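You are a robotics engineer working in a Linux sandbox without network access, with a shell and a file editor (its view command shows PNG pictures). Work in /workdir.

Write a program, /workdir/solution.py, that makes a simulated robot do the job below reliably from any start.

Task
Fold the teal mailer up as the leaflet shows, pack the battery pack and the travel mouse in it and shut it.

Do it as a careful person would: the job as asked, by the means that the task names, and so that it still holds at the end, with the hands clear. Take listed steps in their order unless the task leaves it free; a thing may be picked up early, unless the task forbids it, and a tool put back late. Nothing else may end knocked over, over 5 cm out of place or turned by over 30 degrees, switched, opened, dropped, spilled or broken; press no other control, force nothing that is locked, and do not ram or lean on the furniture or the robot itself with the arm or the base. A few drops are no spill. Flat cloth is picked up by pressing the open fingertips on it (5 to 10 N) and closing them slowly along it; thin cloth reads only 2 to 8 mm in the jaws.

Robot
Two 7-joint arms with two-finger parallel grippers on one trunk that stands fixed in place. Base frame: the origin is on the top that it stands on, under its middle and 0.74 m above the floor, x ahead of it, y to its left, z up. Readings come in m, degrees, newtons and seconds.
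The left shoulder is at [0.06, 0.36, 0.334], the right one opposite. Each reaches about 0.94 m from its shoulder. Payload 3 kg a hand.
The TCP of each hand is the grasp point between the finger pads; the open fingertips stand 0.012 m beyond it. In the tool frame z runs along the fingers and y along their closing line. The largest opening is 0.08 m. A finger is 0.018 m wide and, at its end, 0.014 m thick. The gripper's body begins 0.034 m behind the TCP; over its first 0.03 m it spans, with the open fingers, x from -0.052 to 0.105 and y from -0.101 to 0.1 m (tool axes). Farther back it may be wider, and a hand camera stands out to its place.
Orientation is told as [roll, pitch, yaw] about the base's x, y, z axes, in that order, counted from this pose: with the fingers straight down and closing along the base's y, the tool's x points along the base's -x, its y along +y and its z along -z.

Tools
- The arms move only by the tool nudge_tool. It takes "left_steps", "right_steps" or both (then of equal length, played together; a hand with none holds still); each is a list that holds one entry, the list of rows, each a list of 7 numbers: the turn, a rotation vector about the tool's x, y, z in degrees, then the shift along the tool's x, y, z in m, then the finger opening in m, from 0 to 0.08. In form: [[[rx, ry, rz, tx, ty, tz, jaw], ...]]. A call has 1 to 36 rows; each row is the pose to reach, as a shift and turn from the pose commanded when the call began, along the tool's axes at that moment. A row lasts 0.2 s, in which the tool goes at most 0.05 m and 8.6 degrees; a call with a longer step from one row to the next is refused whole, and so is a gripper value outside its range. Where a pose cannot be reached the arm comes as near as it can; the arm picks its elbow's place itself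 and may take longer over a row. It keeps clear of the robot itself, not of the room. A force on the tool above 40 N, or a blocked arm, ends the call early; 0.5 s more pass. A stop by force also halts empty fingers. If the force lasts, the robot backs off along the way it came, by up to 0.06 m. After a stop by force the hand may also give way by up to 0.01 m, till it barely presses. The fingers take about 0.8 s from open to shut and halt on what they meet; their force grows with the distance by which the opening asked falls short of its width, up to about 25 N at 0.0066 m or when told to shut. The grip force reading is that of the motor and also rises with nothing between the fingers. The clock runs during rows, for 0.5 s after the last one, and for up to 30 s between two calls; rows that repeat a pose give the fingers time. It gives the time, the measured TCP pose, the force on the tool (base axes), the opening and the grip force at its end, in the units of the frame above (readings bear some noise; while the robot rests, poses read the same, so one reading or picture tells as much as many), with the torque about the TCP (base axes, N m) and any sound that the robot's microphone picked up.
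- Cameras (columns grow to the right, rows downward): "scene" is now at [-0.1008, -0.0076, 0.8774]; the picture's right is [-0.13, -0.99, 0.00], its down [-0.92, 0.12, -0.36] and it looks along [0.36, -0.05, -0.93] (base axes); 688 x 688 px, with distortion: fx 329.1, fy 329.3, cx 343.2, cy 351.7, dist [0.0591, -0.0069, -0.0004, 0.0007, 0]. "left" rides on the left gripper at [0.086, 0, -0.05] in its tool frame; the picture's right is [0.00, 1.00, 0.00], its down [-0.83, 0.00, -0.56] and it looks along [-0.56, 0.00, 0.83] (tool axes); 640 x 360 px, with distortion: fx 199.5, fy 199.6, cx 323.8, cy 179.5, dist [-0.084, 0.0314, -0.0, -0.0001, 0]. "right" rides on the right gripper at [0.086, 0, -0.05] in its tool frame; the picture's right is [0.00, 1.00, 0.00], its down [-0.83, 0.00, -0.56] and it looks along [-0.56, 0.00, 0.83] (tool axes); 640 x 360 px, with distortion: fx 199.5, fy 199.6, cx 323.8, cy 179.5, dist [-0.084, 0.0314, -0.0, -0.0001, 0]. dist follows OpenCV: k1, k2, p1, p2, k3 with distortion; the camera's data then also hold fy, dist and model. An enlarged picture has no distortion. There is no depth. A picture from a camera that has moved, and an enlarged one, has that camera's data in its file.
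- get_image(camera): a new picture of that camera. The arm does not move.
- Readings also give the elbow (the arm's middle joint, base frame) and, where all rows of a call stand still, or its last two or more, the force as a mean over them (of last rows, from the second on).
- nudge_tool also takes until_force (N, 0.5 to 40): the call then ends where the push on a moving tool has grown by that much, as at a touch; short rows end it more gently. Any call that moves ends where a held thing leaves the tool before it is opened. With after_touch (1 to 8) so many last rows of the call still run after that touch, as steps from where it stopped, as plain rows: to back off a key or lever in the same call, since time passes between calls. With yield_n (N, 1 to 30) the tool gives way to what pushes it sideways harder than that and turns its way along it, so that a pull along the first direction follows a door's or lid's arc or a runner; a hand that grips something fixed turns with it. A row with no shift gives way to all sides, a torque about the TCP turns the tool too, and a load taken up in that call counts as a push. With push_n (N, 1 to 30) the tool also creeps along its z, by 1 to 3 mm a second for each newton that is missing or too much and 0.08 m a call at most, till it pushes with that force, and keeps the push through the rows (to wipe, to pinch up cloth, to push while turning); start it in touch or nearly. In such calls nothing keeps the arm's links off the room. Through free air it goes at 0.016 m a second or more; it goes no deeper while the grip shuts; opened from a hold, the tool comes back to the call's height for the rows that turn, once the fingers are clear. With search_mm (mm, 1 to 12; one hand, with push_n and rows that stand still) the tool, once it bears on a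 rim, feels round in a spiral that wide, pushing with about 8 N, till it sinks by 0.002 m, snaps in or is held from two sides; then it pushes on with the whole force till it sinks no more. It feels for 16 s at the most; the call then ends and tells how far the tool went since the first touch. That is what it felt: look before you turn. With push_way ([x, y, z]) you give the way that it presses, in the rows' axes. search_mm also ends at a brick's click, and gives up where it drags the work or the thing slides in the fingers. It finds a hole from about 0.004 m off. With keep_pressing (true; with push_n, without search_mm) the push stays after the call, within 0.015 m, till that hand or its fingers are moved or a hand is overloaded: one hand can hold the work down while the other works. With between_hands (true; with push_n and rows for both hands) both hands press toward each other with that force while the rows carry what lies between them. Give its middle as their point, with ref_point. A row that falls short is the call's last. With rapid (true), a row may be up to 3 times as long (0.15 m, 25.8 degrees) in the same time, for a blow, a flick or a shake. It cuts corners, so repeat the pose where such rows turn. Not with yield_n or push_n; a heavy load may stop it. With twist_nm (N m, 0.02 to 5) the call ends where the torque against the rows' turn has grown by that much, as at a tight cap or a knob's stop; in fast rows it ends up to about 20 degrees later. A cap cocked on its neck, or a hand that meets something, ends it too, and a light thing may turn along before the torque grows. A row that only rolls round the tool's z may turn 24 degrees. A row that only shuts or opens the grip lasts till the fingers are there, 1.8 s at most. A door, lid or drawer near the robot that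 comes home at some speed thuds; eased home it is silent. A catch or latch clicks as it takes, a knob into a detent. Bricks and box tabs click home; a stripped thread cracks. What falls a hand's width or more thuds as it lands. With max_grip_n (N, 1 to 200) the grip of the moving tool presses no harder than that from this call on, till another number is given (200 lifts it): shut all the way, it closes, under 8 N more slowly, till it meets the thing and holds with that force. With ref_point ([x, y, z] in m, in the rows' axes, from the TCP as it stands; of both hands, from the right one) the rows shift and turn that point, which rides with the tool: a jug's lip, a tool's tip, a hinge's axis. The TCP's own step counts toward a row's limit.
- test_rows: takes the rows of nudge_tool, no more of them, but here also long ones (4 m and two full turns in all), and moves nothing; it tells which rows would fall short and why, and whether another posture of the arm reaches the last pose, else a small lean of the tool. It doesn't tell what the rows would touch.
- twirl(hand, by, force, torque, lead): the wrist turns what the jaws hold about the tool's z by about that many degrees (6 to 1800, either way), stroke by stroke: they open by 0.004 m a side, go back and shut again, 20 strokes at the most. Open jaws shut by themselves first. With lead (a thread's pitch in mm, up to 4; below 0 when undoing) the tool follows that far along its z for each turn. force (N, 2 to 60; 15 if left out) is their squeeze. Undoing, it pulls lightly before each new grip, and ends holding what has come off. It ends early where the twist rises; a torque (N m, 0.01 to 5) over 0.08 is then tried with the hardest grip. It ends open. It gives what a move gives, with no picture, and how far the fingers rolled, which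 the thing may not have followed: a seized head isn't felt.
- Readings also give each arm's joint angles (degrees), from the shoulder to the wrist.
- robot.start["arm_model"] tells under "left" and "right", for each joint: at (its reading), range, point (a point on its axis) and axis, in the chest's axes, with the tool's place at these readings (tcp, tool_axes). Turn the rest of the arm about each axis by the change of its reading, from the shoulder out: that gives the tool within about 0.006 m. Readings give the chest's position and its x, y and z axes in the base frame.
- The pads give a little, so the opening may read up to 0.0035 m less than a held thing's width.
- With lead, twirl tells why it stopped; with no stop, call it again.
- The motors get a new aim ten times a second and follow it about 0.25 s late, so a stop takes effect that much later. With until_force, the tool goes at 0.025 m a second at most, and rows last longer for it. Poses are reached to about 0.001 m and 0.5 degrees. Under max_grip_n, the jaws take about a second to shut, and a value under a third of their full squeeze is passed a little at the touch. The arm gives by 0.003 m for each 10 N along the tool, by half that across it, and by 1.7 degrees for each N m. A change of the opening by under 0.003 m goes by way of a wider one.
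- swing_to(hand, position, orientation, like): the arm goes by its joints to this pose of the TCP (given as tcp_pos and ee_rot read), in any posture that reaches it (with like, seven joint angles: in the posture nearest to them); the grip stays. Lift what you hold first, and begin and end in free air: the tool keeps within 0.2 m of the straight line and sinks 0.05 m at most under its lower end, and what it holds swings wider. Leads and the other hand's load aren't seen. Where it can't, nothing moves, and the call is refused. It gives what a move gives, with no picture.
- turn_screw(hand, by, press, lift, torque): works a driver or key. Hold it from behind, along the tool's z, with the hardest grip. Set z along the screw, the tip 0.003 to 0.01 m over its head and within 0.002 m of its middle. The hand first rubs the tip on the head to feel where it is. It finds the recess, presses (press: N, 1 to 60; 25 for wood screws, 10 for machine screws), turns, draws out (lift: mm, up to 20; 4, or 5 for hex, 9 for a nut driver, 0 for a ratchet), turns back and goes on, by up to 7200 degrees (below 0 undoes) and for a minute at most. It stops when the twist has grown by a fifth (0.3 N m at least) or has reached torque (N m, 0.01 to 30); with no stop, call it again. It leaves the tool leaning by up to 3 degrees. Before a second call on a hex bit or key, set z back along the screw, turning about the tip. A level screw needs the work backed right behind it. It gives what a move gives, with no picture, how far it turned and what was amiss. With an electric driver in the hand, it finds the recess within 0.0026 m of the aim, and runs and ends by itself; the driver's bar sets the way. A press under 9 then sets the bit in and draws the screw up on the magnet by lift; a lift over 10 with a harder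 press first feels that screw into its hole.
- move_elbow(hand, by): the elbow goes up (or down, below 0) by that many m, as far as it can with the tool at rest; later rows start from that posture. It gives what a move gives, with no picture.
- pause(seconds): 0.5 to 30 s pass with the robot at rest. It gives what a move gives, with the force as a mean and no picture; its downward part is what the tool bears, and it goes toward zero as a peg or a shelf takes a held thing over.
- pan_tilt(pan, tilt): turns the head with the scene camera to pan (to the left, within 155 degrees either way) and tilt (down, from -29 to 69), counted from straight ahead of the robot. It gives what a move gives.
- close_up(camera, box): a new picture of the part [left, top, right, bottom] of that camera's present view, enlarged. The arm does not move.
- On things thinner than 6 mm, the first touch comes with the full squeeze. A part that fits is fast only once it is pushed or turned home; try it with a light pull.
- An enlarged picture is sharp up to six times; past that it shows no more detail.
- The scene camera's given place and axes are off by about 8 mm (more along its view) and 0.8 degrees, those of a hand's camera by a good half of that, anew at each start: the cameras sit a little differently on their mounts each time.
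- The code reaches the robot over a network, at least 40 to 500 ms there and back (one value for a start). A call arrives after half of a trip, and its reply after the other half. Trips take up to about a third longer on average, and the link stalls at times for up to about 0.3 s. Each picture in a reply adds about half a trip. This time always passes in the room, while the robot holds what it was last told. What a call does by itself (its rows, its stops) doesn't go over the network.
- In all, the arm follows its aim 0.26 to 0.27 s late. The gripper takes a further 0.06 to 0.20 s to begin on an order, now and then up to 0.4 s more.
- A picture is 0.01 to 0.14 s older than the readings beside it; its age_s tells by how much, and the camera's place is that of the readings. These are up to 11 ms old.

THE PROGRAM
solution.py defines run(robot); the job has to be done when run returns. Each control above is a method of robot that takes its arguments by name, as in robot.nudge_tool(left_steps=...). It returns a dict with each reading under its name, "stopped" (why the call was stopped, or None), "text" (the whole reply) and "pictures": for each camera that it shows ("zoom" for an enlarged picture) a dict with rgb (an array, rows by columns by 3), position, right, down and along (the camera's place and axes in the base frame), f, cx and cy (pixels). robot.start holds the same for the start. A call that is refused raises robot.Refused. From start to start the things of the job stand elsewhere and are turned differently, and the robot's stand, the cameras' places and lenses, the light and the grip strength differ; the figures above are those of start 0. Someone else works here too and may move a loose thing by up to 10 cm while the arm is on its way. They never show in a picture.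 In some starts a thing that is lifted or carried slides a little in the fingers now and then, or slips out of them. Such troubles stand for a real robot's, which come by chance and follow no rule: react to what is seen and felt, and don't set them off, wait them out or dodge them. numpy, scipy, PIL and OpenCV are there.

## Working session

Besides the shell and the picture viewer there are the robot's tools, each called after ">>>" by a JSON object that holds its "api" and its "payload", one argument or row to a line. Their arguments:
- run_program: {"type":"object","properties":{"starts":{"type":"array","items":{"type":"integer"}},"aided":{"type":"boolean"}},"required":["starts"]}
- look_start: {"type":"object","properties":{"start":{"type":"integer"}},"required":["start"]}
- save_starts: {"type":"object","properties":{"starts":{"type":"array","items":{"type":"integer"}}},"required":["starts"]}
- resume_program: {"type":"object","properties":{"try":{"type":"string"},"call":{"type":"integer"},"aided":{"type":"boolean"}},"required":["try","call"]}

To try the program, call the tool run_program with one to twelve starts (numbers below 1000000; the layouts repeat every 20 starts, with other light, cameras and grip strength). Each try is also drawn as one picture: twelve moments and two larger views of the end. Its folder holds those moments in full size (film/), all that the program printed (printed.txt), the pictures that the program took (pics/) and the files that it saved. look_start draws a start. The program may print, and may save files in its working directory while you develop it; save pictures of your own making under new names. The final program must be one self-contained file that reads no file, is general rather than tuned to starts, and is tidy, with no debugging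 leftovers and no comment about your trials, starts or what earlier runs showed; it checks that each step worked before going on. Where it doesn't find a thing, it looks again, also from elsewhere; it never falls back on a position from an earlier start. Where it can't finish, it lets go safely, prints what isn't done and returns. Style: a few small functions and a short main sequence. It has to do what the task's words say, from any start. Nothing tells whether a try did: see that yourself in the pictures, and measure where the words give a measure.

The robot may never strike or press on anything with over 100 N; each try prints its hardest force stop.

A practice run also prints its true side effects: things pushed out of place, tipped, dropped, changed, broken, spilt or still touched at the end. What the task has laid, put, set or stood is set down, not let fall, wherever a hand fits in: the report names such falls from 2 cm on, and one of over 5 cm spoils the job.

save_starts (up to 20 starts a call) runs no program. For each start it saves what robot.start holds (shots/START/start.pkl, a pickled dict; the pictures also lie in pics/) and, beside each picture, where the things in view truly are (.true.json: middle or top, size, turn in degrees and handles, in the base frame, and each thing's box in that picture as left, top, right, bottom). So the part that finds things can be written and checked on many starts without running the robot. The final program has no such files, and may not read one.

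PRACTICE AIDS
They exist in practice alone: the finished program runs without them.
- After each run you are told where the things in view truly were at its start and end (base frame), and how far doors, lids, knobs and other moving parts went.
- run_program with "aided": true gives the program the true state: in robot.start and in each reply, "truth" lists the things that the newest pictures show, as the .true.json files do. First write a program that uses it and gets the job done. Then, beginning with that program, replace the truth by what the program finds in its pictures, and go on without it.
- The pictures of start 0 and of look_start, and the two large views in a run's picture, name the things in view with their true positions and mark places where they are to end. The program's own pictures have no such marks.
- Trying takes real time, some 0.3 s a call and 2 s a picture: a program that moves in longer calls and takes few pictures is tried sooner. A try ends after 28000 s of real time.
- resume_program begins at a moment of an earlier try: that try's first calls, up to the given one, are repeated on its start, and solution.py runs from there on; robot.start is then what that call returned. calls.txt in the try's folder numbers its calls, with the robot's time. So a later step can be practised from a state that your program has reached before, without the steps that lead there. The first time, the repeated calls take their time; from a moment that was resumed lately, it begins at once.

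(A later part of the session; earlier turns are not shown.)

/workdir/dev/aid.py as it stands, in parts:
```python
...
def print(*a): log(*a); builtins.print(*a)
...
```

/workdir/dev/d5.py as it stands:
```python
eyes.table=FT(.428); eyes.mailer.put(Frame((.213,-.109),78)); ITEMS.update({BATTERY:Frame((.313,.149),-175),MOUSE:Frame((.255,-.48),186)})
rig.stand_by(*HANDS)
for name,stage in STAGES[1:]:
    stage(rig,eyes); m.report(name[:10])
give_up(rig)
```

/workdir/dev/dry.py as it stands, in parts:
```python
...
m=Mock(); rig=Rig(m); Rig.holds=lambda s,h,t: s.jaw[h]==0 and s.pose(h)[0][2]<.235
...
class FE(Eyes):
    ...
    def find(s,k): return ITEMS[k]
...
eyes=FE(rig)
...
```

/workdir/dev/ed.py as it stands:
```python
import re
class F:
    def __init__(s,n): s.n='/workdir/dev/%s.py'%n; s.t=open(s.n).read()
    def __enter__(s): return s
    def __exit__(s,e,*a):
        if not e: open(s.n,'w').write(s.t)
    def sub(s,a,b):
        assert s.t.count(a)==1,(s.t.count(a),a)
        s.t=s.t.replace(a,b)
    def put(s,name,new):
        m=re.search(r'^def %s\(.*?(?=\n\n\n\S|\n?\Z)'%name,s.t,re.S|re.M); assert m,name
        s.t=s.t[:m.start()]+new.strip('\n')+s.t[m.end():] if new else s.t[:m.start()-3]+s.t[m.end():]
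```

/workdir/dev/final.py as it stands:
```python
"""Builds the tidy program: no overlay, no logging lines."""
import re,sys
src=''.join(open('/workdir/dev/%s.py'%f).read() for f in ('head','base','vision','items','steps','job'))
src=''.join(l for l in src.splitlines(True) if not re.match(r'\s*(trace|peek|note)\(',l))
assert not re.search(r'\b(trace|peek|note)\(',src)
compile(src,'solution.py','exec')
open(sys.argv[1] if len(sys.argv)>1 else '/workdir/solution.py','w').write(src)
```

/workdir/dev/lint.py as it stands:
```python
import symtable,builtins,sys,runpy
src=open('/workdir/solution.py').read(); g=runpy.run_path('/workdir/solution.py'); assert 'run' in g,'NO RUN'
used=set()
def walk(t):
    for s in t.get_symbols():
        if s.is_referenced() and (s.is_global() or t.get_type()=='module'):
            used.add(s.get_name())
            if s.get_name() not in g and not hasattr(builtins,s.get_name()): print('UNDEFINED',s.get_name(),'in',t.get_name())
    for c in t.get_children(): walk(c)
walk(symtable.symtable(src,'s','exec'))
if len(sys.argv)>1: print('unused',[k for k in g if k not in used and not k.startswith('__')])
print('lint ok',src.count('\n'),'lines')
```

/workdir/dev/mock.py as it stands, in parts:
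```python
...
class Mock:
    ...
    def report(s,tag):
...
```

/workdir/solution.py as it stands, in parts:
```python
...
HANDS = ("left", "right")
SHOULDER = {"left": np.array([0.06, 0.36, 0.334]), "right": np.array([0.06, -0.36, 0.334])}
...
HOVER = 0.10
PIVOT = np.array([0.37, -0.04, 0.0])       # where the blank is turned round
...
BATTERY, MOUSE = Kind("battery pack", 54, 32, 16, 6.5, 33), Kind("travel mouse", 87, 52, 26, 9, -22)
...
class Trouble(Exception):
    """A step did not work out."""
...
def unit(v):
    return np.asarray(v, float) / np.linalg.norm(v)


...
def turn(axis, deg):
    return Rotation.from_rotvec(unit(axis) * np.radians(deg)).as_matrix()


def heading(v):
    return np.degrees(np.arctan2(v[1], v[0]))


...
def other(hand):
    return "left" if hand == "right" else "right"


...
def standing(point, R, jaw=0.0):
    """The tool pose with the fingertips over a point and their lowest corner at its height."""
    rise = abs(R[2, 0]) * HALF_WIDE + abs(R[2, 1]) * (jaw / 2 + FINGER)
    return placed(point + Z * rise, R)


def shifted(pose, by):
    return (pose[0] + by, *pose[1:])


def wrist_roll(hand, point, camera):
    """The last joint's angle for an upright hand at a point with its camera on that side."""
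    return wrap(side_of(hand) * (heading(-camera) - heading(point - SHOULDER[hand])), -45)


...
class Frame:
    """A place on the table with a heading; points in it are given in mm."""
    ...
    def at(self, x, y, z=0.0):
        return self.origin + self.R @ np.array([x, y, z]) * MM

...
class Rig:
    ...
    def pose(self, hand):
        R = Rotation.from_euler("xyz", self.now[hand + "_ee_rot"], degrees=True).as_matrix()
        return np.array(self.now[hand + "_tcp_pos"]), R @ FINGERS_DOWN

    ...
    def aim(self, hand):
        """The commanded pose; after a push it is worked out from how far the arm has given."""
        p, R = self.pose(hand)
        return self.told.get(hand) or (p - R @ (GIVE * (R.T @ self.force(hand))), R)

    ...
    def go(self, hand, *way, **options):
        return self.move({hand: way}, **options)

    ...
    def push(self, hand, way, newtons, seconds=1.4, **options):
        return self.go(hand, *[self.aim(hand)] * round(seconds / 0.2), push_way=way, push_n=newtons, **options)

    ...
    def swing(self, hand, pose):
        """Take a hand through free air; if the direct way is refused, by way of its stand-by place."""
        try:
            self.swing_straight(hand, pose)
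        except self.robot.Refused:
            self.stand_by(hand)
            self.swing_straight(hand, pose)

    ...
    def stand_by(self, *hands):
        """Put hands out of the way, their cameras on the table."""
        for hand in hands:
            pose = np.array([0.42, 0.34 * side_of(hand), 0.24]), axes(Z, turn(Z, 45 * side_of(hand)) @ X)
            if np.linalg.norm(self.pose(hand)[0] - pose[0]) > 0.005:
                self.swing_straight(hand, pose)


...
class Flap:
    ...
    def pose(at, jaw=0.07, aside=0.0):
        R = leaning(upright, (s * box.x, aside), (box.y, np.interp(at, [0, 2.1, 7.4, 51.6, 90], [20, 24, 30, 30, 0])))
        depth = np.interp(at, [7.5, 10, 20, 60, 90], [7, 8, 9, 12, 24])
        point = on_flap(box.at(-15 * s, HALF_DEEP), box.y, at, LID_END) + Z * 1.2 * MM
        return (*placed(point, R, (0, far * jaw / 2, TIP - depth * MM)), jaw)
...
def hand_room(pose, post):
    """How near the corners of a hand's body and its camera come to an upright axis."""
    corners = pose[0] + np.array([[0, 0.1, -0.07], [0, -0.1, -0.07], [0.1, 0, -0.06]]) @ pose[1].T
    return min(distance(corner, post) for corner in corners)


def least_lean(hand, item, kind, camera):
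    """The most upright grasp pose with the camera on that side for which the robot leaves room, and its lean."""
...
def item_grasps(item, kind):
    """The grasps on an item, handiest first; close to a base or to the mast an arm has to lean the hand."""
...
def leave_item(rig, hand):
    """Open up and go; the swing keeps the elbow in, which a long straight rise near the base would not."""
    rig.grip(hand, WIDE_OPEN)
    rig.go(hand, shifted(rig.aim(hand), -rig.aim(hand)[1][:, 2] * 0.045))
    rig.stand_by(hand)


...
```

```bash
cd /workdir; ls runs/088_start160 runs/088_start160/pics | head -30; ls runs/088_start160/pics | tail -12; cat runs/088_start166/calls.txt | cut -c1-220; ls runs/088_start166/pics; cat dev/inside.py
```

```text
runs/088_start160:
calls.txt
film
film.png
pics
printed.txt
solution.py

runs/088_start160/pics:
000_left.json
000_left.png
000_right.json
000_right.png
000_scene.json
000_scene.png
004_scene.json
004_scene.png
005_left.json
005_left.png
006_right.json
006_right.png
007_zoom.json
007_zoom.png
009_left.json
009_left.png
012_left.json
012_left.png
016_right.json
016_right.png
018_right.json
436_zoom.json
436_zoom.png
437_left.json
437_left.png
438_right.json
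438_right.png
459_zoom.json
459_zoom.png
460_left.json
460_left.png
461_right.json
461_right.png
1 5.0 s swing_to
2 9.1 s swing_to
3 9.3 s get_image
4 9.6 s get_image
5 9.8 s get_image
6 10.6 s close_up
7 13.2 s swing_to
8 13.5 s get_image
9 17.3 s swing_to
10 17.5 s get_image
11 20.8 s swing_to
12 22.8 s swing_to
13 23.0 s get_image
14 26.8 s swing_to
15 27.0 s get_image
16 30.0 s swing_to
17 30.5 s close_up
18 30.9 s get_image
19 31.4 s get_image
20 31.8 s get_image
21 32.2 s get_image
22 32.7 s get_image
23 33.1 s get_image
24 33.6 s get_image
25 34.0 s get_image
26 34.4 s get_image
27 34.9 s get_image
28 35.4 s get_image
29 35.8 s get_image
30 41.0 s swing_to
31 42.8 s nudge_tool
32 43.0 s get_image
33 44.2 s nudge_tool
34 45.3 s nudge_tool
35 50.3 s swing_to
36 51.2 s nudge_tool
37 52.3 s nudge_tool
38 53.3 s nudge_tool
39 54.4 s nudge_tool
000_left.json
000_left.png
000_right.json
000_right.png
000_scene.json
000_scene.png
004_scene.json
004_scene.png
005_left.json
005_left.png
006_right.json
006_right.png
007_zoom.json
007_zoom.png
009_left.json
009_left.png
012_left.json
012_left.png
016_right.json
016_right.png
018_right.json
018_right.png
021_zoom.json
021_zoom.png
022_scene.json
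022_scene.png
023_left.json
023_left.png
024_right.json
024_right.png
025_scene.json
025_scene.png
026_left.json
026_left.png
027_right.json
027_right.png
028_scene.json
028_scene.png
029_left.json
029_left.png
030_right.json
030_right.png
031_scene.json
031_scene.png
032_left.json
032_left.png
033_right.json
033_right.png
037_right.json
037_right.png
import glob,re,sys,pickle
from PIL import Image, ImageDraw
ds=sorted(glob.glob('runs/%s*'%sys.argv[1])); W=300; M=Image.new('RGB',(W*6,W*((len(ds)+5)//6)))
for i,d in enumerate(ds):
    L=open(d+'/log.txt').read(); a=L[:L.index('== shutting')] if '== shutting' in L else L
    p=re.findall(r'(p\d+) LOOK',a)[-1]; im=Image.open(f'{d}/{p}.png'); w,h=im.size
    im=im.crop((int(w*.28),int(h*.28),int(w*.72),int(h*.72))).resize((W,W)); ImageDraw.Draw(im).text((4,4),d[-3:],fill='yellow'); M.paste(im,(W*(i%6),W*(i//6)))
M.save('pics/m.png')
```

View /workdir/runs/088_start166/film.png

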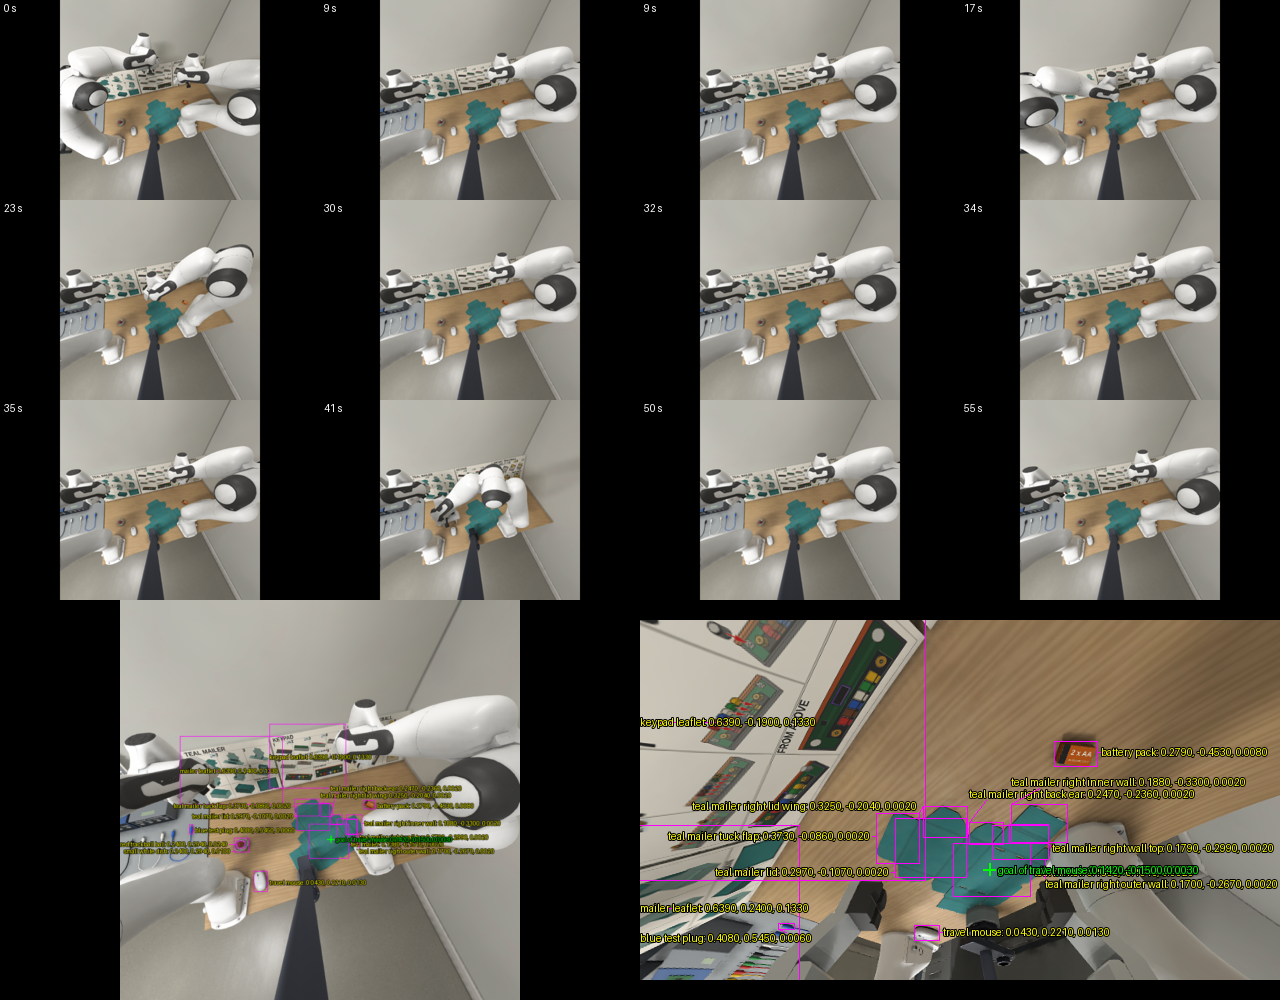

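```bash
cd /workdir; cat > dev/inside2.py <<'E'
import glob,sys
from PIL import Image, ImageDraw
ds=sorted(glob.glob('runs/%s*'%sys.argv[1])); W=300; M=Image.new('RGB',(W*6,W*((len(ds)+5)//6)))
for i,d in enumerate(ds):
    z=sorted(glob.glob(d+'/pics/*_zoom.png')); im=Image.open(z[-2]); w,h=im.size
    im=im.crop((int(w*.28),int(h*.28),int(w*.72),int(h*.72))).resize((W,W)); ImageDraw.Draw(im).text((4,4),d[-3:],fill='yellow'); M.paste(im,(W*(i%6),W*(i//6)))
M.save('pics/inside.png')
E
python dev/inside2.py 088
python - <<'E'
from PIL import Image
d='/workdir/runs/088_start166/'
import glob
print(sorted(glob.glob(d+'film/*')))
a=Image.open(d+'pics/037_right.png').resize((960,540)); b=Image.open(sorted(glob.glob(d+'film/*'))[-3]); print(b.size)
b=b.crop((100,330,400,630)).resize((540,540))
M=Image.new('RGB',(1500,540)); M.paste(a,(0,0)); M.paste(b,(960,0)); M.save('/workdir/pics/m166.png')
E
n=$(grep -n '^def free_spot' solution.py | cut -d: -f1); sed -n "$n,+45p" solution.py; cat dev/mock.py; cat dev/mk.sh
```

```text
['/workdir/runs/088_start166/film/00_0s.png', '/workdir/runs/088_start166/film/01_9s.png', '/workdir/runs/088_start166/film/02_9s.png', '/workdir/runs/088_start166/film/03_17s.png', '/workdir/runs/088_start166/film/04_23s.png', '/workdir/runs/088_start166/film/05_30s.png', '/workdir/runs/088_start166/film/06_32s.png', '/workdir/runs/088_start166/film/07_34s.png', '/workdir/runs/088_start166/film/08_35s.png', '/workdir/runs/088_start166/film/09_41s.png', '/workdir/runs/088_start166/film/10_50s.png', '/workdir/runs/088_start166/film/11_55s.png']
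(640, 400)
def free_spot(hand, kind, table, start, near, keep_off, neighbours, radii=(NEAREST + 0.008,)):
    """A place round that arm's base for an item: near a point, at given distances from others, not past its neighbours."""
    base = SHOULDER[hand] * (1, 1, 0)

    def merit(spot):
        way = list(way_round(hand, start, spot))[3:]
        on_table = 3 * (table.margin(spot) - kind.length * MM / 2 - 0.008)
        room = min(0.012, on_table, *(distance(spot, p) - gap for p, gap in keep_off),
                   *(distance(place, p) - 0.1 for place, _ in way for p in neighbours))
        return room - 0.02 * distance(spot, near) + 0.2 * distance(spot, base)

    return max((base + turn(Z, side_of(hand) * bearing) @ X * radius
                for bearing in range(-40, 3 if hand == "left" else 27, 2) for radius in radii), key=merit)


def set_down(rig, grasp):
    """Lower the hand to the height at which it took an item, and leave that there."""
    p, R = rig.aim(grasp.hand)
    if rig.holds(grasp.hand, grasp.width):
        rig.go(grasp.hand, (np.r_[p[:2], grasp.pose[0][2] + 0.5 * MM], R), step=0.004, until_force=12)
    leave_item(rig, grasp.hand)


def shift_item(rig, item, grasp, goal):
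    """Move an item low over the table, round the arm's base, to a handier place."""
    held_at = grasp.pose[0] - item.origin + Z * 0.014
    way = [(place + R @ held_at, R @ grasp.pose[1]) for place, R in way_round(grasp.hand, item.origin, goal)]
    rig.go(grasp.hand, *way, step=0.02, carrying=True)
    set_down(rig, grasp)


def lay_in(rig, box, grasp, kind):
    """Set the item that is held by its long sides down in the mailer; if it doesn't go in, on the table again."""
    hand, out = grasp.hand, box.side(grasp.hand) * box.x
    inside = placed(box.at(kind.place, 2, CARD + 9 + kind.low), axes(Z, -box.y))
    beside = placed(box.at(0, -20, 34 + kind.low) + out * 0.215, inside[1])
    over = shifted(inside, Z * 0.06)
    way = [shifted(grasp.pose, Z * 0.034), beside, shifted(beside, Z * 0.038), shifted(over, -box.y * 0.02), over]
    rig.go(hand, *way, step=0.02, carrying=True)
    if not rig.holds(hand, kind.width):
        return leave_item(rig, hand)
    rig.go(hand, shifted(inside, Z * 0.01), inside, step=0.008, until_force=10)
    if rig.pose(hand)[0][2] > inside[0][2] + (45 - kind.height) * MM and rig.holds(hand, kind.width):
        rig.go(hand, *way[::-1], step=0.02)
        return set_down(rig, grasp)
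    rig.grip(hand, kind.width * MM + 0.005)
"""Kinematic dry run: follows the rows with IK, no physics."""
import sys,pickle,numpy as np
sys.path.insert(0,'/workdir/dev')
from kin import *
D=np.diag([-1.,1,-1])
class Mock:
    class Refused(Exception): pass
    def __init__(s):
        s.q={'left':np.array([1.7,-9.6,17.4,137.3,3.6,51.9,16.6]),'right':np.array([.4,-7.6,.9,130.5,.1,57.1,1.3])}
        s.T={h:fk(h,s.q[h])[:2] for h in s.q}; s.jaw={h:.08 for h in s.q}; s.t=0; s.log=[]; s.n=0; s.start=dict(s.reply(),arm_model=AM,**{'chest position':CH}); s.frames=[]
    def reply(s):
        r={'stopped':None,'text':'','time_s':s.t,'pictures':{}}
        for h in s.q:
            p,R=s.T[h]; r[h+'_tcp_pos']=p.round(4).tolist(); r[h+'_ee_rot']=Rot.from_matrix(R@D).as_euler('xyz',degrees=True).tolist()
            r[h+'_contact_force']=np.random.randn(3)*0 if not getattr(s,'paused',0)%2==0 else -s.T[h][1][:,0]*-5; r[h+'_finger_gap']=s.jaw[h]; r[h+'_joint angles']=s.q[h].tolist(); r[h+'_grip_force']=0
        return r
    def to(s,h,p,R,q0=None):
        q0=s.q[h] if q0 is None else q0; home=np.array(q0,float)
        q,e=ik(h,p,R,q0,it=80,pull=.03,home=home); s.q[h]=q; s.T[h]=(p,R); s.log.append((h,q,e,fk(h,q)[2][3]))
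    def nudge_tool(s,left_steps=None,right_steps=None,**k):
        T0=dict(s.T); n=len((left_steps or right_steps)[0]); s.n+=1
        for i in range(n):
            for h,st in(('left',left_steps),('right',right_steps)):
                if st:
                    r=st[0][i];p,R=T0[h]; s.to(h,p+R@r[3:6],R@rv(np.radians(r[:3]))); s.jaw[h]=r[6]
            s.frames.append((dict(s.T),dict(s.jaw),dict(s.q)))
        s.t+=n*.2+.7; return s.reply()
    def swing_to(s,hand,position,orientation,like):
        s.to(hand,np.array(position),Rot.from_euler('xyz',orientation,degrees=True).as_matrix()@D,like); s.t+=3; s.n+=1
        s.frames.append((dict(s.T),dict(s.jaw),dict(s.q))); return s.reply()
    def pause(s,seconds): s.paused=getattr(s,'paused',0)+(seconds<2); s.t+=seconds; s.n+=1; return s.reply()
    def report(s,tag):
        out=f'{tag:10s} t{s.t:4.0f} n{s.n}'
        for h in s.q:
            L=[l for l in s.log if l[0]==h]
            if not L: continue
            Q=np.array([l[1] for l in L]); E=np.array([l[3] for l in L])
            out+=f" | {h[0]} err{max(l[2] for l in L)*1e3:.0f} q4<{Q[:,3].max():.0f} q5 {Q[:,4].min():.0f}..{Q[:,4].max():.0f} q6 {Q[:,5].min():.0f}..{Q[:,5].max():.0f} q7 {Q[:,6].min():.0f}..{Q[:,6].max():.0f} ey{np.abs(E[:,1]).max():.2f}"
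        out+=f' gap{min([hand_gap(f) for f in s.frames[::2]]+[1])*1e3:.0f}'
        print(out); s.log=[]; s.frames=[]
# hand as a point cloud (tool axes, mm above the tips)
def box_pts(x0,x1,y0,y1,z0,z1,n=12):
    g=[np.linspace(a,b,max(2,int((b-a)/n)+1)) for a,b in((x0,x1),(y0,y1),(z0,z1))]
    P=np.stack(np.meshgrid(*g),-1).reshape(-1,3); return P[(np.isin(P[:,0],(x0,x1)))|(np.isin(P[:,1],(y0,y1)))|(np.isin(P[:,2],(z0,z1)))]
def cyl(r,z0,z1): return np.array([[r*np.cos(a),r*np.sin(a),z] for a in np.arange(0,6.28,.3) for z in np.arange(z0,z1+1,15)])
BODY=np.vstack([box_pts(-23,23,-100,100,46,120),box_pts(-52,-30,-17,17,54,95),box_pts(73,105,-13,13,56,90),np.linspace([28,0,103],[80,0,78],6),cyl(44,115,250)])
def cloud(T,jaw):
    j=jaw*500; P=np.vstack([BODY]+[box_pts(-9,9,*sorted((s*j,s*(j+14.5))),0,16,7) for s in(1,-1)]+[box_pts(-9,9,*sorted((s*(j+8),s*(j+27))),30,46,7) for s in(1,-1)])
    return T[0]+(P*[1,1,-1]+[0,0,12.3])@T[1].T*1e-3
from scipy.spatial import cKDTree
def hand_gap(f):
    T,j,q=f
    if np.linalg.norm(T['left'][0]-T['right'][0])>.4: return 1
    return cKDTree(cloud(T['left'],j['left'])).query(cloud(T['right'],j['right']))[0].min()
cd /workdir; cat dev/head.py dev/base.py dev/vision.py dev/items.py dev/steps.py dev/job.py dev/aid.py > solution.py; python dev/lint.py $1
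```

View /workdir/pics/inside.png

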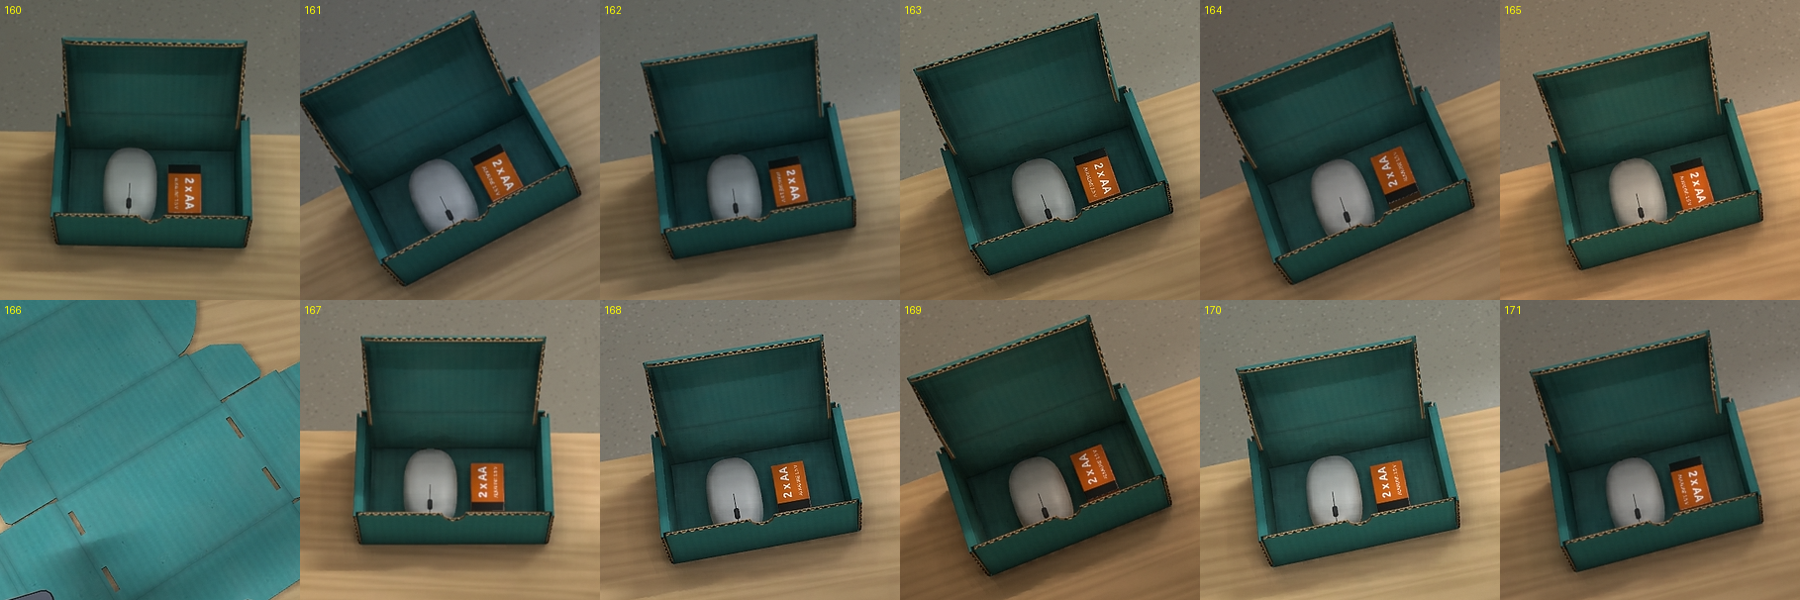

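View /workdir/pics/m166.png

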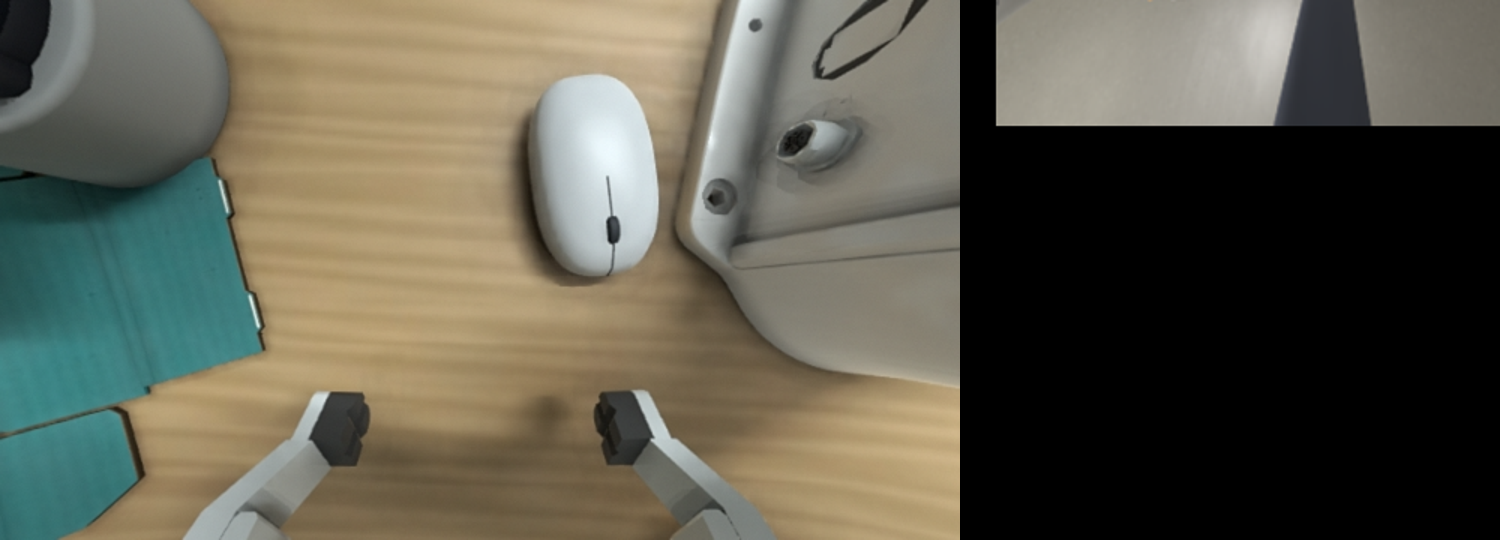

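```bash
cd /workdir; mkdir -p dev/bak088; cp dev/{head,base,vision,items,steps,job}.py dev/bak088/; grep -ln "def least_lean" dev/*.py; python - <<'E'
import sys; sys.path.insert(0,'dev')
from ed import F
with F('steps') as f:
    f.sub("def least_lean(hand, item, kind, camera):","def least_lean(hand, item, kind, camera, most_lean):")
    f.sub("for lean in (0, *range(16, 42, 4)):","for lean in (0, *range(16, most_lean + 1, 4)):")
    f.sub('''def item_grasps(item, kind):
    """The grasps on an item, handiest first; close to a base or to the mast an arm has to lean the hand."""
    found = []
    for hand in HANDS:
        for quarter in range(0, 4, 2 if kind.length > 70 else 1):
            camera = turn(Z, 90 * quarter) @ item.x
            (pose, lean), roll = least_lean(hand, item, kind, camera), wrist_roll(hand, item.origin, camera)
''','''def item_grasps(item, kind, every=None, most_lean=40):
    """The grasps on an item, square to it or every so many degrees, handiest first; near a base or the mast they lean."""
    found = []
    for hand in HANDS:
        for yaw in range(0, 360, every or (180 if kind.length > 70 else 90)):
            camera, endways = turn(Z, yaw) @ item.x, yaw % 180 == 90
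            (pose, lean), roll = least_lean(hand, item, kind, camera, most_lean), wrist_roll(hand, item.origin, camera)
''')
    f.sub("5 * (quarter % 2) + 600","5 * endways + 600")
    f.sub("kind.length if quarter % 2 else kind.width","kind.length if endways else kind.width")
    f.sub('''def way_round(hand, start, goal):''','''def draw_out(rig, item, kind):
    """Where the robot leaves no room to grip an item, slide it out into the open with the fingertips on its top."""
    reaches = item_grasps(item, kind, every=10, most_lean=60)
    if not reaches:
        raise Trouble(f"the {kind.name} lies out of reach")
    hand, R = reaches[0].hand, reaches[0].pose[1]
    top = (*standing(item.at(0, 0, kind.height + 6), R), 0.0)
    rig.swing(hand, shifted(top, -R[:, 2] * HOVER))
    if rig.go(hand, shifted(top, -R[:, 2] * 0.02), top, step=0.012):
        rig.push(hand, -Z, 5)
        rig.go(hand, shifted(rig.aim(hand), unit(PIVOT - item.origin) * 0.1), step=0.003, push_way=-Z, push_n=5)
        rig.go(hand, shifted(rig.pose(hand), Z * 0.015), step=0.008)
    leave_item(rig, hand)


def way_round(hand, start, goal):''')
with F('job') as f:
    f.sub('''            raise Trouble(f"the {kind.name} lies out of reach")
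''','''            draw_out(rig, item, kind)
            item = eyes.find(kind)
            continue
''')
E
cat > dev/d9.py <<'E'
rig.stand_by(*HANDS); m.report('x')
for kind in (MOUSE,BATTERY):
  print(kind.name)
  for x in np.arange(.22,-.03,-.02):
    row=''
    for y in np.arange(.28,-.29,-.02):
        it=Frame((x,y),10); g=item_grasps(it,kind); r=g or item_grasps(it,kind,10,60)
        row+='  . ' if g else (' %s%2d'%(r[0].hand[0],r[0].lean) if r else '  # ')
    print('%5.2f'%x,row)
for p,yaw in(((.043,.221),10),((.03,.15),0),((.08,.23),-10),((.04,-.2),0),((.12,.24),5)):
    it=Frame(p,yaw); r=item_grasps(it,MOUSE,10,60)
    if r:
        print(p,len(item_grasps(it,MOUSE)),r[0].hand,r[0].lean,round(heading(r[0].pose[1][:,0])),round(hand_room(r[0].pose,np.zeros(3)),3),round(hand_room(r[0].pose,SHOULDER[other(r[0].hand)]),3)); draw_out(rig,it,MOUSE); m.report('rake')
    else: print(p,'none')
E
python dev/dry.py dev/d9.py; sh dev/mk.sh; echo 'STAGES=STAGES[:2]' >> solution.py
```

```text
dev/final_088.py
dev/sol_079.py
dev/sol_080.py
dev/sol_081.py
dev/sol_084.py
dev/sol_085.py
dev/sol_086.py
dev/sol_087.py
dev/steps.py
dev/steps_079.py
dev/steps_080.py
dev/steps_081b.py
x          t   6 n2 | l err0 q4<159 q5 0..0 q6 46..46 q7 -132..-132 ey0.36 | r err0 q4<159 q5 -0..-0 q6 46..46 q7 -132..-132 ey0.36 gap1000
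travel mouse
 0.22   .   .   .   .   .   .   .   .   .   .   .   .   .   .   .   .   .   .   .   .   .   .   .   .   .   .   .   .   . 
 0.20  l40  .   .   .   .   .   .   .   .   .   .   .   .   .   .   .   .   .   .   .   .   .   .   .   .   .   .   .  r40
 0.18  l48  .   .   .   .   .   .   .   .   .   .   .   .   .   .   .   .   .   .   .   .   .   .   .   .   .   .   .  r48
 0.16  l56  .   .   .   .   .   .   .   .   .   .   .   .   .   .   .   .   .   .   .   .   .   .   .   .   .   .  r48 r56
 0.14   #  l56 l48 l40  .   .   .   .   .   .   .   .   .   .   .   .   .   .   .   .   .   .   .   .   .   .   .  r56  # 
 0.12   #  l60 l52 l44 l40 l36  .   .   .   .   .   .   .   .   .   .   .   .   .   .   .   .   .   .   .   .  r52 r60  # 
 0.10   #   #  l56 l48 l40 l36 l28  .   .   .   .   .   .   .   .   .   .   .   .   .   .   .   .   .   .  r48 r56  #   # 
 0.08   #   #  l56 l48 l40 l36 l28  .   .   .   .   .   .   .   .   .   .   .   .   .   .   .   .   .  r40 r48 r56  #   # 
 0.06   #   #  l60 l52 l44 l36 l32 l24  .   .   .   .   .   .   .   .   .   .   .   .   .  r24 r32 r36 r44 r52 r60  #   # 
 0.04   #   #   #  l52 l48 l40 l32 l28  .   .   .   .   .   .   .   .   .   .   .   .  r48 r28 r32 r40 r48 r52  #   #   # 
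 0.02   #   #  l56 l48 l44 l40 l36  .   .   .   .   .   .   .   .   .   .   .   .   .  r28 r28 r36 r40 r44 r48 r56  #   # 
 0.00   #  l60 l52 l44 l40 l32  .   .   .   .   .   .   .   .   .   .   .   .   .   .  r44 r56 r28 r32 r40 r44 r52 r60  # 
-0.02   #  l56 l48 l40 l36 l28  .   .   .   .   .   .   .   .   .   .   .   .   .   .   .  r60 r24 r28 r36 r40 r48 r56  # 
battery pack
 0.22   .   .   .   .   .   .   .   .   .   .   .   .   .   .   .   .   .   .   .   .   .   .   .   .   .   .   .   .   . 
 0.20  l40  .   .   .   .   .   .   .   .   .   .   .   .   .   .   .   .   .   .   .   .   .   .   .   .   .   .   .  r40
 0.18  l48  .   .   .   .   .   .   .   .   .   .   .   .   .   .   .   .   .   .   .   .   .   .   .   .   .   .   .  r48
 0.16  l56  .   .   .   .   .   .   .   .   .   .   .   .   .   .   .   .   .   .   .   .   .   .   .   .   .   .  r48 r56
 0.14   #  l56 l48 l40  .   .   .   .   .   .   .   .   .   .   .   .   .   .   .   .   .   .   .   .   .   .   .  r56  # 
 0.12   #  l60 l52 l44  .   .   .   .   .   .   .   .   .   .   .   .   .   .   .   .   .   .   .   .   .   .  r52 r60  # 
 0.10   #   #  l56 l48  .   .   .   .   .   .   .   .   .   .   .   .   .   .   .   .   .   .   .   .   .  r48 r56  #   # 
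 0.08   #   #  l56 l48  .   .   .   .   .   .   .   .   .   .   .   .   .   .   .   .   .   .   .   .  r40 r48 r56  #   # 
 0.06   #   #  l60 l52 l44 l36 l32 l24  .   .   .   .   .   .   .   .   .   .   .   .   .  r24 r32 r36 r44 r52 r60  #   # 
 0.04   #   #   #  l52 l48 l40 l32 l28  .   .   .   .   .   .   .   .   .   .   .   .  r48 r28 r32 r40 r48 r52  #   #   # 
 0.02   #   #  l56 l48 l44 l40 l36  .   .   .   .   .   .   .   .   .   .   .   .   .  r28 r28 r36 r40 r44 r48 r56  #   # 
 0.00   #  l60 l52 l44 l40 l32  .   .   .   .   .   .   .   .   .   .   .   .   .   .  r44 r56 r28 r32 r40 r44 r52 r60  # 
-0.02   #  l56 l48 l40 l36 l28  .   .   .   .   .   .   .   .   .   .   .   .   .   .   .  r60 r24 r28 r36 r40 r48 r56  # 
(0.043, 0.221) 0 left 52 110 0.129 0.494
rake       t  27 n10 | l err0 q4<164 q5 0..14 q6 46..72 q7 -132..3 ey0.36 gap1000
(0.03, 0.15) 0 left 32 130 0.056 0.42
rake       t  48 n18 | l err0 q4<168 q5 0..33 q6 37..56 q7 -132..16 ey0.36 gap1000
(0.08, 0.23) 0 left 52 100 0.149 0.513
rake       t  70 n26 | l err0 q4<165 q5 -6..1 q6 46..72 q7 -132..0 ey0.36 gap1000
(0.04, -0.2) 0 right 48 -40 0.102 0.444
rake       t  91 n34 | r err0 q4<166 q5 -41..-0 q6 46..68 q7 -132..-2 ey0.36 gap1000
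(0.12, 0.24) 0 left 52 115 0.15 0.499
rake       t 112 n42 | l err0 q4<164 q5 -4..0 q6 46..73 q7 -132..-0 ey0.36 gap1000
lint ok 1892 lines
```

>>> {"api": "resume_program", "payload": {
  "try": "088_start166",
  "call": 35
}}

```text
start 166: the program ran to its end; ended at 134 s after 52 calls; force stops 0; side effects: none; picture: runs/089_start166/film.png
truly, at the start (base frame, m): teal mailer middle [0.138, -0.151, 0.002], turned -74.0 degrees; battery pack middle [0.279, -0.453, 0.008], turned -140.0 degrees; teal mailer inside top [0.142, -0.15, 0.003], turned -74.0 degrees; travel mouse middle [0.115, 0.177, 0.013], turned -86.0 degrees; keypad leaflet middle [0.639, -0.19, 0.133], turned -90.0 degrees; teal mailer right inner wall middle [0.188, -0.33, 0.002], turned to 0.0 degrees (shut 90.0, open 0.0); teal mailer right lid wing middle [0.325, -0.204, 0.002], turned to 0.0 degrees (shut 90.0, open 0.0); teal mailer right back ear middle [0.247, -0.236, 0.002], turned to 0.0 degrees (shut 90.0, open 0.0); teal mailer right wall top middle [0.179, -0.299, 0.002], turned to 0.0 degrees (shut 90.0, open 0.0); teal mailer right outer wall middle [0.17, -0.267, 0.002], turned to -0.0 degrees (shut 90.0, open 0.0); teal mailer tuck flap middle [0.373, -0.086, 0.002], turned to -0.0 degrees (shut 90.0, open 0.0); trackball leaflet middle [0.639, -0.62, 0.133], turned -90.0 degrees; teal mailer lid middle [0.297, -0.107, 0.002], turned to -0.0 degrees (shut 90.0, open 0.0); teal mailer right front ear middle [0.089, -0.28, 0.002], turned to -0.0 degrees (shut 90.0, open 0.0); teal mailer back wall middle [0.219, -0.129, 0.002], turned to -0.0 degrees (shut 90.0, open 0.0); mailer leaflet middle [0.639, 0.24, 0.133], turned -90.0 degrees
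truly, at the end (base frame, m): teal mailer middle [0.138, -0.151, 0.002], turned -74.0 degrees; battery pack middle [0.279, -0.453, 0.008], turned -140.0 degrees; teal mailer inside top [0.142, -0.15, 0.003], turned -74.0 degrees; travel mouse middle [0.394, -0.382, 0.013], turned -168.0 degrees; mailer leaflet middle [0.639, 0.24, 0.133], turned -90.0 degrees; red trackball ball middle [0.24, 0.294, 0.024], turned 5.0 degrees; teal mailer right lid wing middle [0.325, -0.204, 0.002], turned to 0.0 degrees (shut 90.0, open 0.0); small white dish middle [0.24, 0.294, 0.01], turned 5.0 degrees; keypad leaflet middle [0.639, -0.19, 0.133], turned -90.0 degrees; blue test plug middle [0.408, 0.545, 0.006], turned -90.0 degrees; teal mailer right back ear middle [0.247, -0.236, 0.002], turned to 0.0 degrees (shut 90.0, open 0.0); teal mailer right inner wall middle [0.188, -0.33, 0.002], turned to 0.0 degrees (shut 90.0, open 0.0); teal mailer right wall top middle [0.179, -0.299, 0.002], turned to 0.0 degrees (shut 90.0, open 0.0); teal mailer tuck flap middle [0.373, -0.086, 0.002], turned to -0.0 degrees (shut 90.0, open 0.0); teal mailer right outer wall middle [0.17, -0.267, 0.002], turned to -0.0 degrees (shut 90.0, open 0.0); teal mailer lid middle [0.297, -0.107, 0.002], turned to -0.0 degrees (shut 90.0, open 0.0)
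truly, parts that move: teal mailer right inner wall turns from 90 (shut) to 0 (open) degrees: 0 at the start, 0 to 0 on the way, 0 at the end; teal mailer right lid wing turns from 90 (shut) to 0 (open) degrees: 0 at the start, 0 to 0 on the way, 0 at the end; teal mailer right back ear turns from 90 (shut) to 0 (open) degrees: 0 at the start, 0 to 0 on the way, 0 at the end; teal mailer right wall top turns from 90 (shut) to 0 (open) degrees: 0 at the start, 0 to 0 on the way, 0 at the end; teal mailer right outer wall turns from 90 (shut) to 0 (open) degrees: -0 at the start, -0 to -0 on the way, -0 at the end; teal mailer tuck flap turns from 90 (shut) to 0 (open) degrees: -0 at the start, -0 to -0 on the way, -0 at the end; teal mailer lid turns from 90 (shut) to 0 (open) degrees: -0 at the start, -0 to -0 on the way, -0 at the end; teal mailer right front ear turns from 90 (shut) to 0 (open) degrees: -0 at the start, -0 to -0 on the way, -0 at the end
The mailer is folded, packed and shut.
```

```bash
cd /workdir; python dev/final.py; python dev/lint.py u; cat runs/089_start166/log.txt; cat runs/089_start166/calls.txt | tail -30; ls runs/089_start166/film
```

```text
unused ['run']
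lint ok 1759 lines
== finding the mailer 50.3 #0
edge 0.544 [ 137.8 -152.   285.6]
== clearing the work area 71.1 #15
  find p01 battery pack 0.00 [ 0.278 -0.455] 39 
  find p02 travel mouse 0.00 [0.043 0.221] 9 
  find p03 battery pack 0.00 [ 0.278 -0.455] 39 
  find p04 travel mouse 0.00 [0.043 0.221] 9 
  find p05 travel mouse 0.00 [0.112 0.159] 7 
  close travel mouse 0.98 [0.118 0.162] 9 
item t=115 r p[0.1226, 0.1613, 0.0214] d[-0.4 -1.  -0.1] F[-1.0, 0.8, -1.5] g0.0501 q[ 77  33   2 122  36  39  39]
shifted t=126 r p[0.3954, -0.3881, 0.0217] d[ 2.2  0.  -0.3] F[-0.4, 0.8, -0.6] g0.0501 q[ 26  21 -32 152  66  38  11]
  find p06 travel mouse 0.00 [ 0.394 -0.382] 102 
The mailer is folded, packed and shut.
58 75.9 s get_image
59 76.3 s get_image
60 77.1 s get_image
61 77.6 s get_image
62 78.1 s get_image
63 82.8 s swing_to
64 85.3 s nudge_tool
65 87.4 s nudge_tool
66 94.9 s nudge_tool
67 96.0 s nudge_tool
68 97.6 s nudge_tool
69 98.8 s nudge_tool
70 102.7 s swing_to
71 102.9 s get_image
72 103.3 s get_image
73 103.8 s get_image
74 109.5 s swing_to
75 111.2 s nudge_tool
76 111.4 s get_image
77 113.4 s nudge_tool
78 115.2 s nudge_tool
79 123.2 s nudge_tool
80 124.3 s nudge_tool
81 125.9 s nudge_tool
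82 127.2 s nudge_tool
83 128.4 s nudge_tool
84 132.9 s swing_to
85 133.1 s get_image
86 133.5 s get_image
87 134.1 s get_image
00_0s.png
01_17s.png
02_30s.png
03_50s.png
04_58s.png
05_71s.png
06_74s.png
07_77s.png
08_95s.png
09_110s.png
10_133s.png
11_134s.png
```

View /workdir/runs/089_start166/film.png

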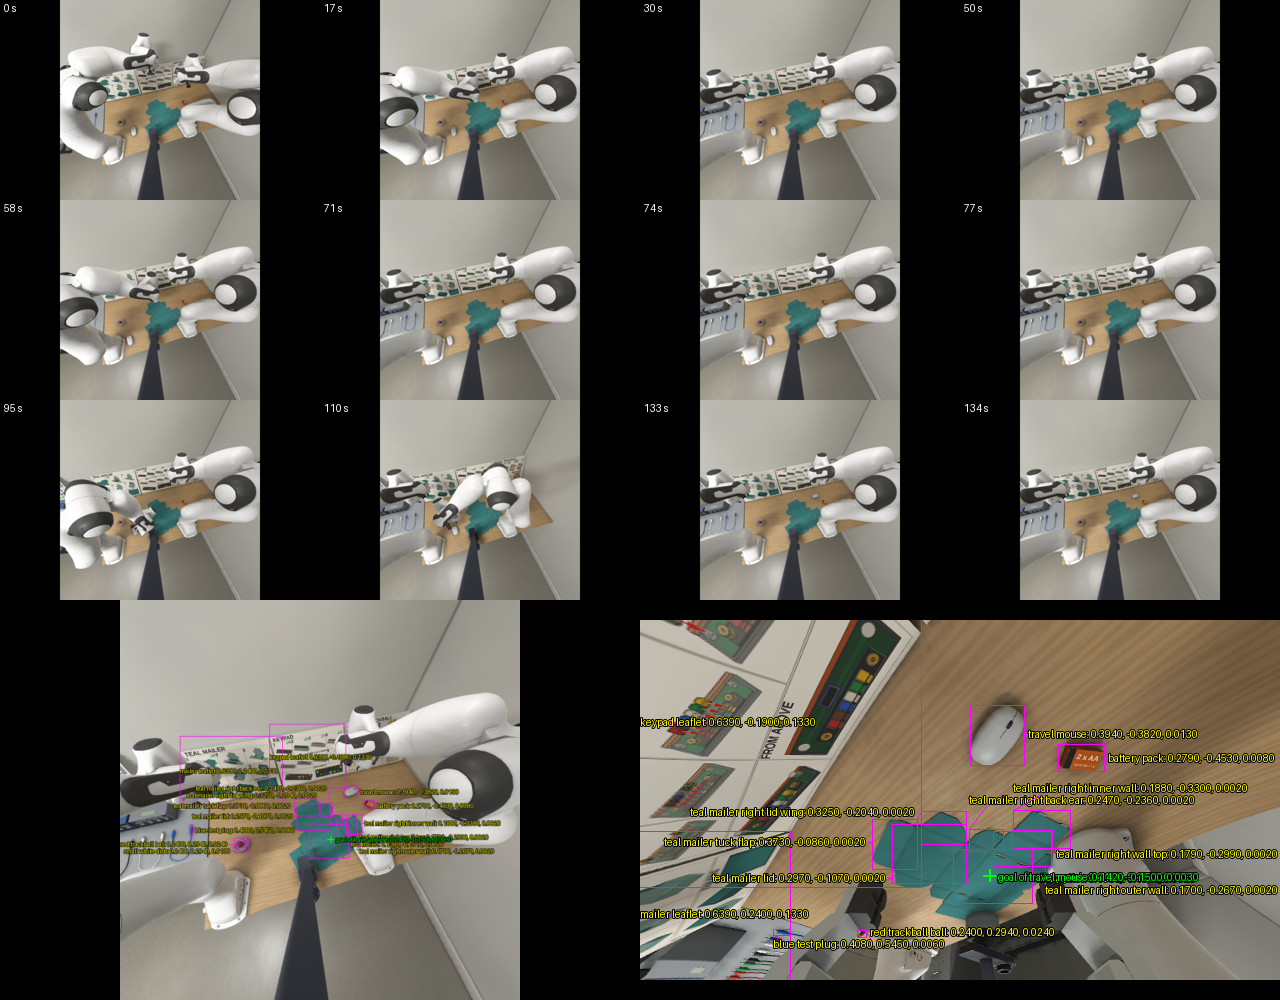

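```bash
cd /workdir; cp solution.py dev/final_090.py; diff dev/final_088.py solution.py; python dev/dry.py dev/d5.py 2>&1 | tail -3
```

```text
1163c1163
< def least_lean(hand, item, kind, camera):
---
> def least_lean(hand, item, kind, camera, most_lean):
1166c1166
<     for lean in (0, *range(16, 42, 4)):
---
>     for lean in (0, *range(16, most_lean + 1, 4)):
1175,1176c1175,1176
< def item_grasps(item, kind):
<     """The grasps on an item, handiest first; close to a base or to the mast an arm has to lean the hand."""
---
> def item_grasps(item, kind, every=None, most_lean=40):
>     """The grasps on an item, square to it or every so many degrees, handiest first; near a base or the mast they lean."""
1179,1181c1179,1181
<         for quarter in range(0, 4, 2 if kind.length > 70 else 1):
<             camera = turn(Z, 90 * quarter) @ item.x
<             (pose, lean), roll = least_lean(hand, item, kind, camera), wrist_roll(hand, item.origin, camera)
---
>         for yaw in range(0, 360, every or (180 if kind.length > 70 else 90)):
>             camera, endways = turn(Z, yaw) @ item.x, yaw % 180 == 90
>             (pose, lean), roll = least_lean(hand, item, kind, camera, most_lean), wrist_roll(hand, item.origin, camera)
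1184,1185c1184,1185
<                 cost = lean + abs(roll) / 6 + 5 * (quarter % 2) + 600 * crowding + 60 * (hand != nearer_hand(item.origin))
<                 found.append((cost, Grasp(hand, pose, kind.length if quarter % 2 else kind.width, lean)))
---
>                 cost = lean + abs(roll) / 6 + 5 * endways + 600 * crowding + 60 * (hand != nearer_hand(item.origin))
>                 found.append((cost, Grasp(hand, pose, kind.length if endways else kind.width, lean)))
1195a1196,1210
> def draw_out(rig, item, kind):
>     """Where the robot leaves no room to grip an item, slide it out into the open with the fingertips on its top."""
>     reaches = item_grasps(item, kind, every=10, most_lean=60)
>     if not reaches:
>         raise Trouble(f"the {kind.name} lies out of reach")
>     hand, R = reaches[0].hand, reaches[0].pose[1]
>     top = (*standing(item.at(0, 0, kind.height + 6), R), 0.0)
>     rig.swing(hand, shifted(top, -R[:, 2] * HOVER))
>     if rig.go(hand, shifted(top, -R[:, 2] * 0.02), top, step=0.012):
>         rig.push(hand, -Z, 5)
>         rig.go(hand, shifted(rig.aim(hand), unit(PIVOT - item.origin) * 0.1), step=0.003, push_way=-Z, push_n=5)
>         rig.go(hand, shifted(rig.pose(hand), Z * 0.015), step=0.008)
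>     leave_item(rig, hand)
> 
> 
1401c1416,1418
<             raise Trouble(f"the {kind.name} lies out of reach")
---
>             draw_out(rig, item, kind)
>             item = eyes.find(kind)
>             continue
the left w t 637 n235 | l err0 q4<159 q5 0..104 q6 46..66 q7 -132..27 ey0.36 | r err0 q4<163 q5 -74..-0 q6 8..46 q7 -132..33 ey0.36 gap73
the tuck a t 698 n256 | l err0 q4<163 q5 -74..0 q6 8..46 q7 -132..33 ey0.36 | r err0 q4<169 q5 -0..163 q6 32..76 q7 -132..62 ey0.40 gap23
shutting t t 766 n275 | l err0 q4<161 q5 0..107 q6 46..78 q7 -132..7 ey0.36 | r err0 q4<159 q5 -36..19 q6 12..69 q7 -132..-1 ey0.36 gap41
```

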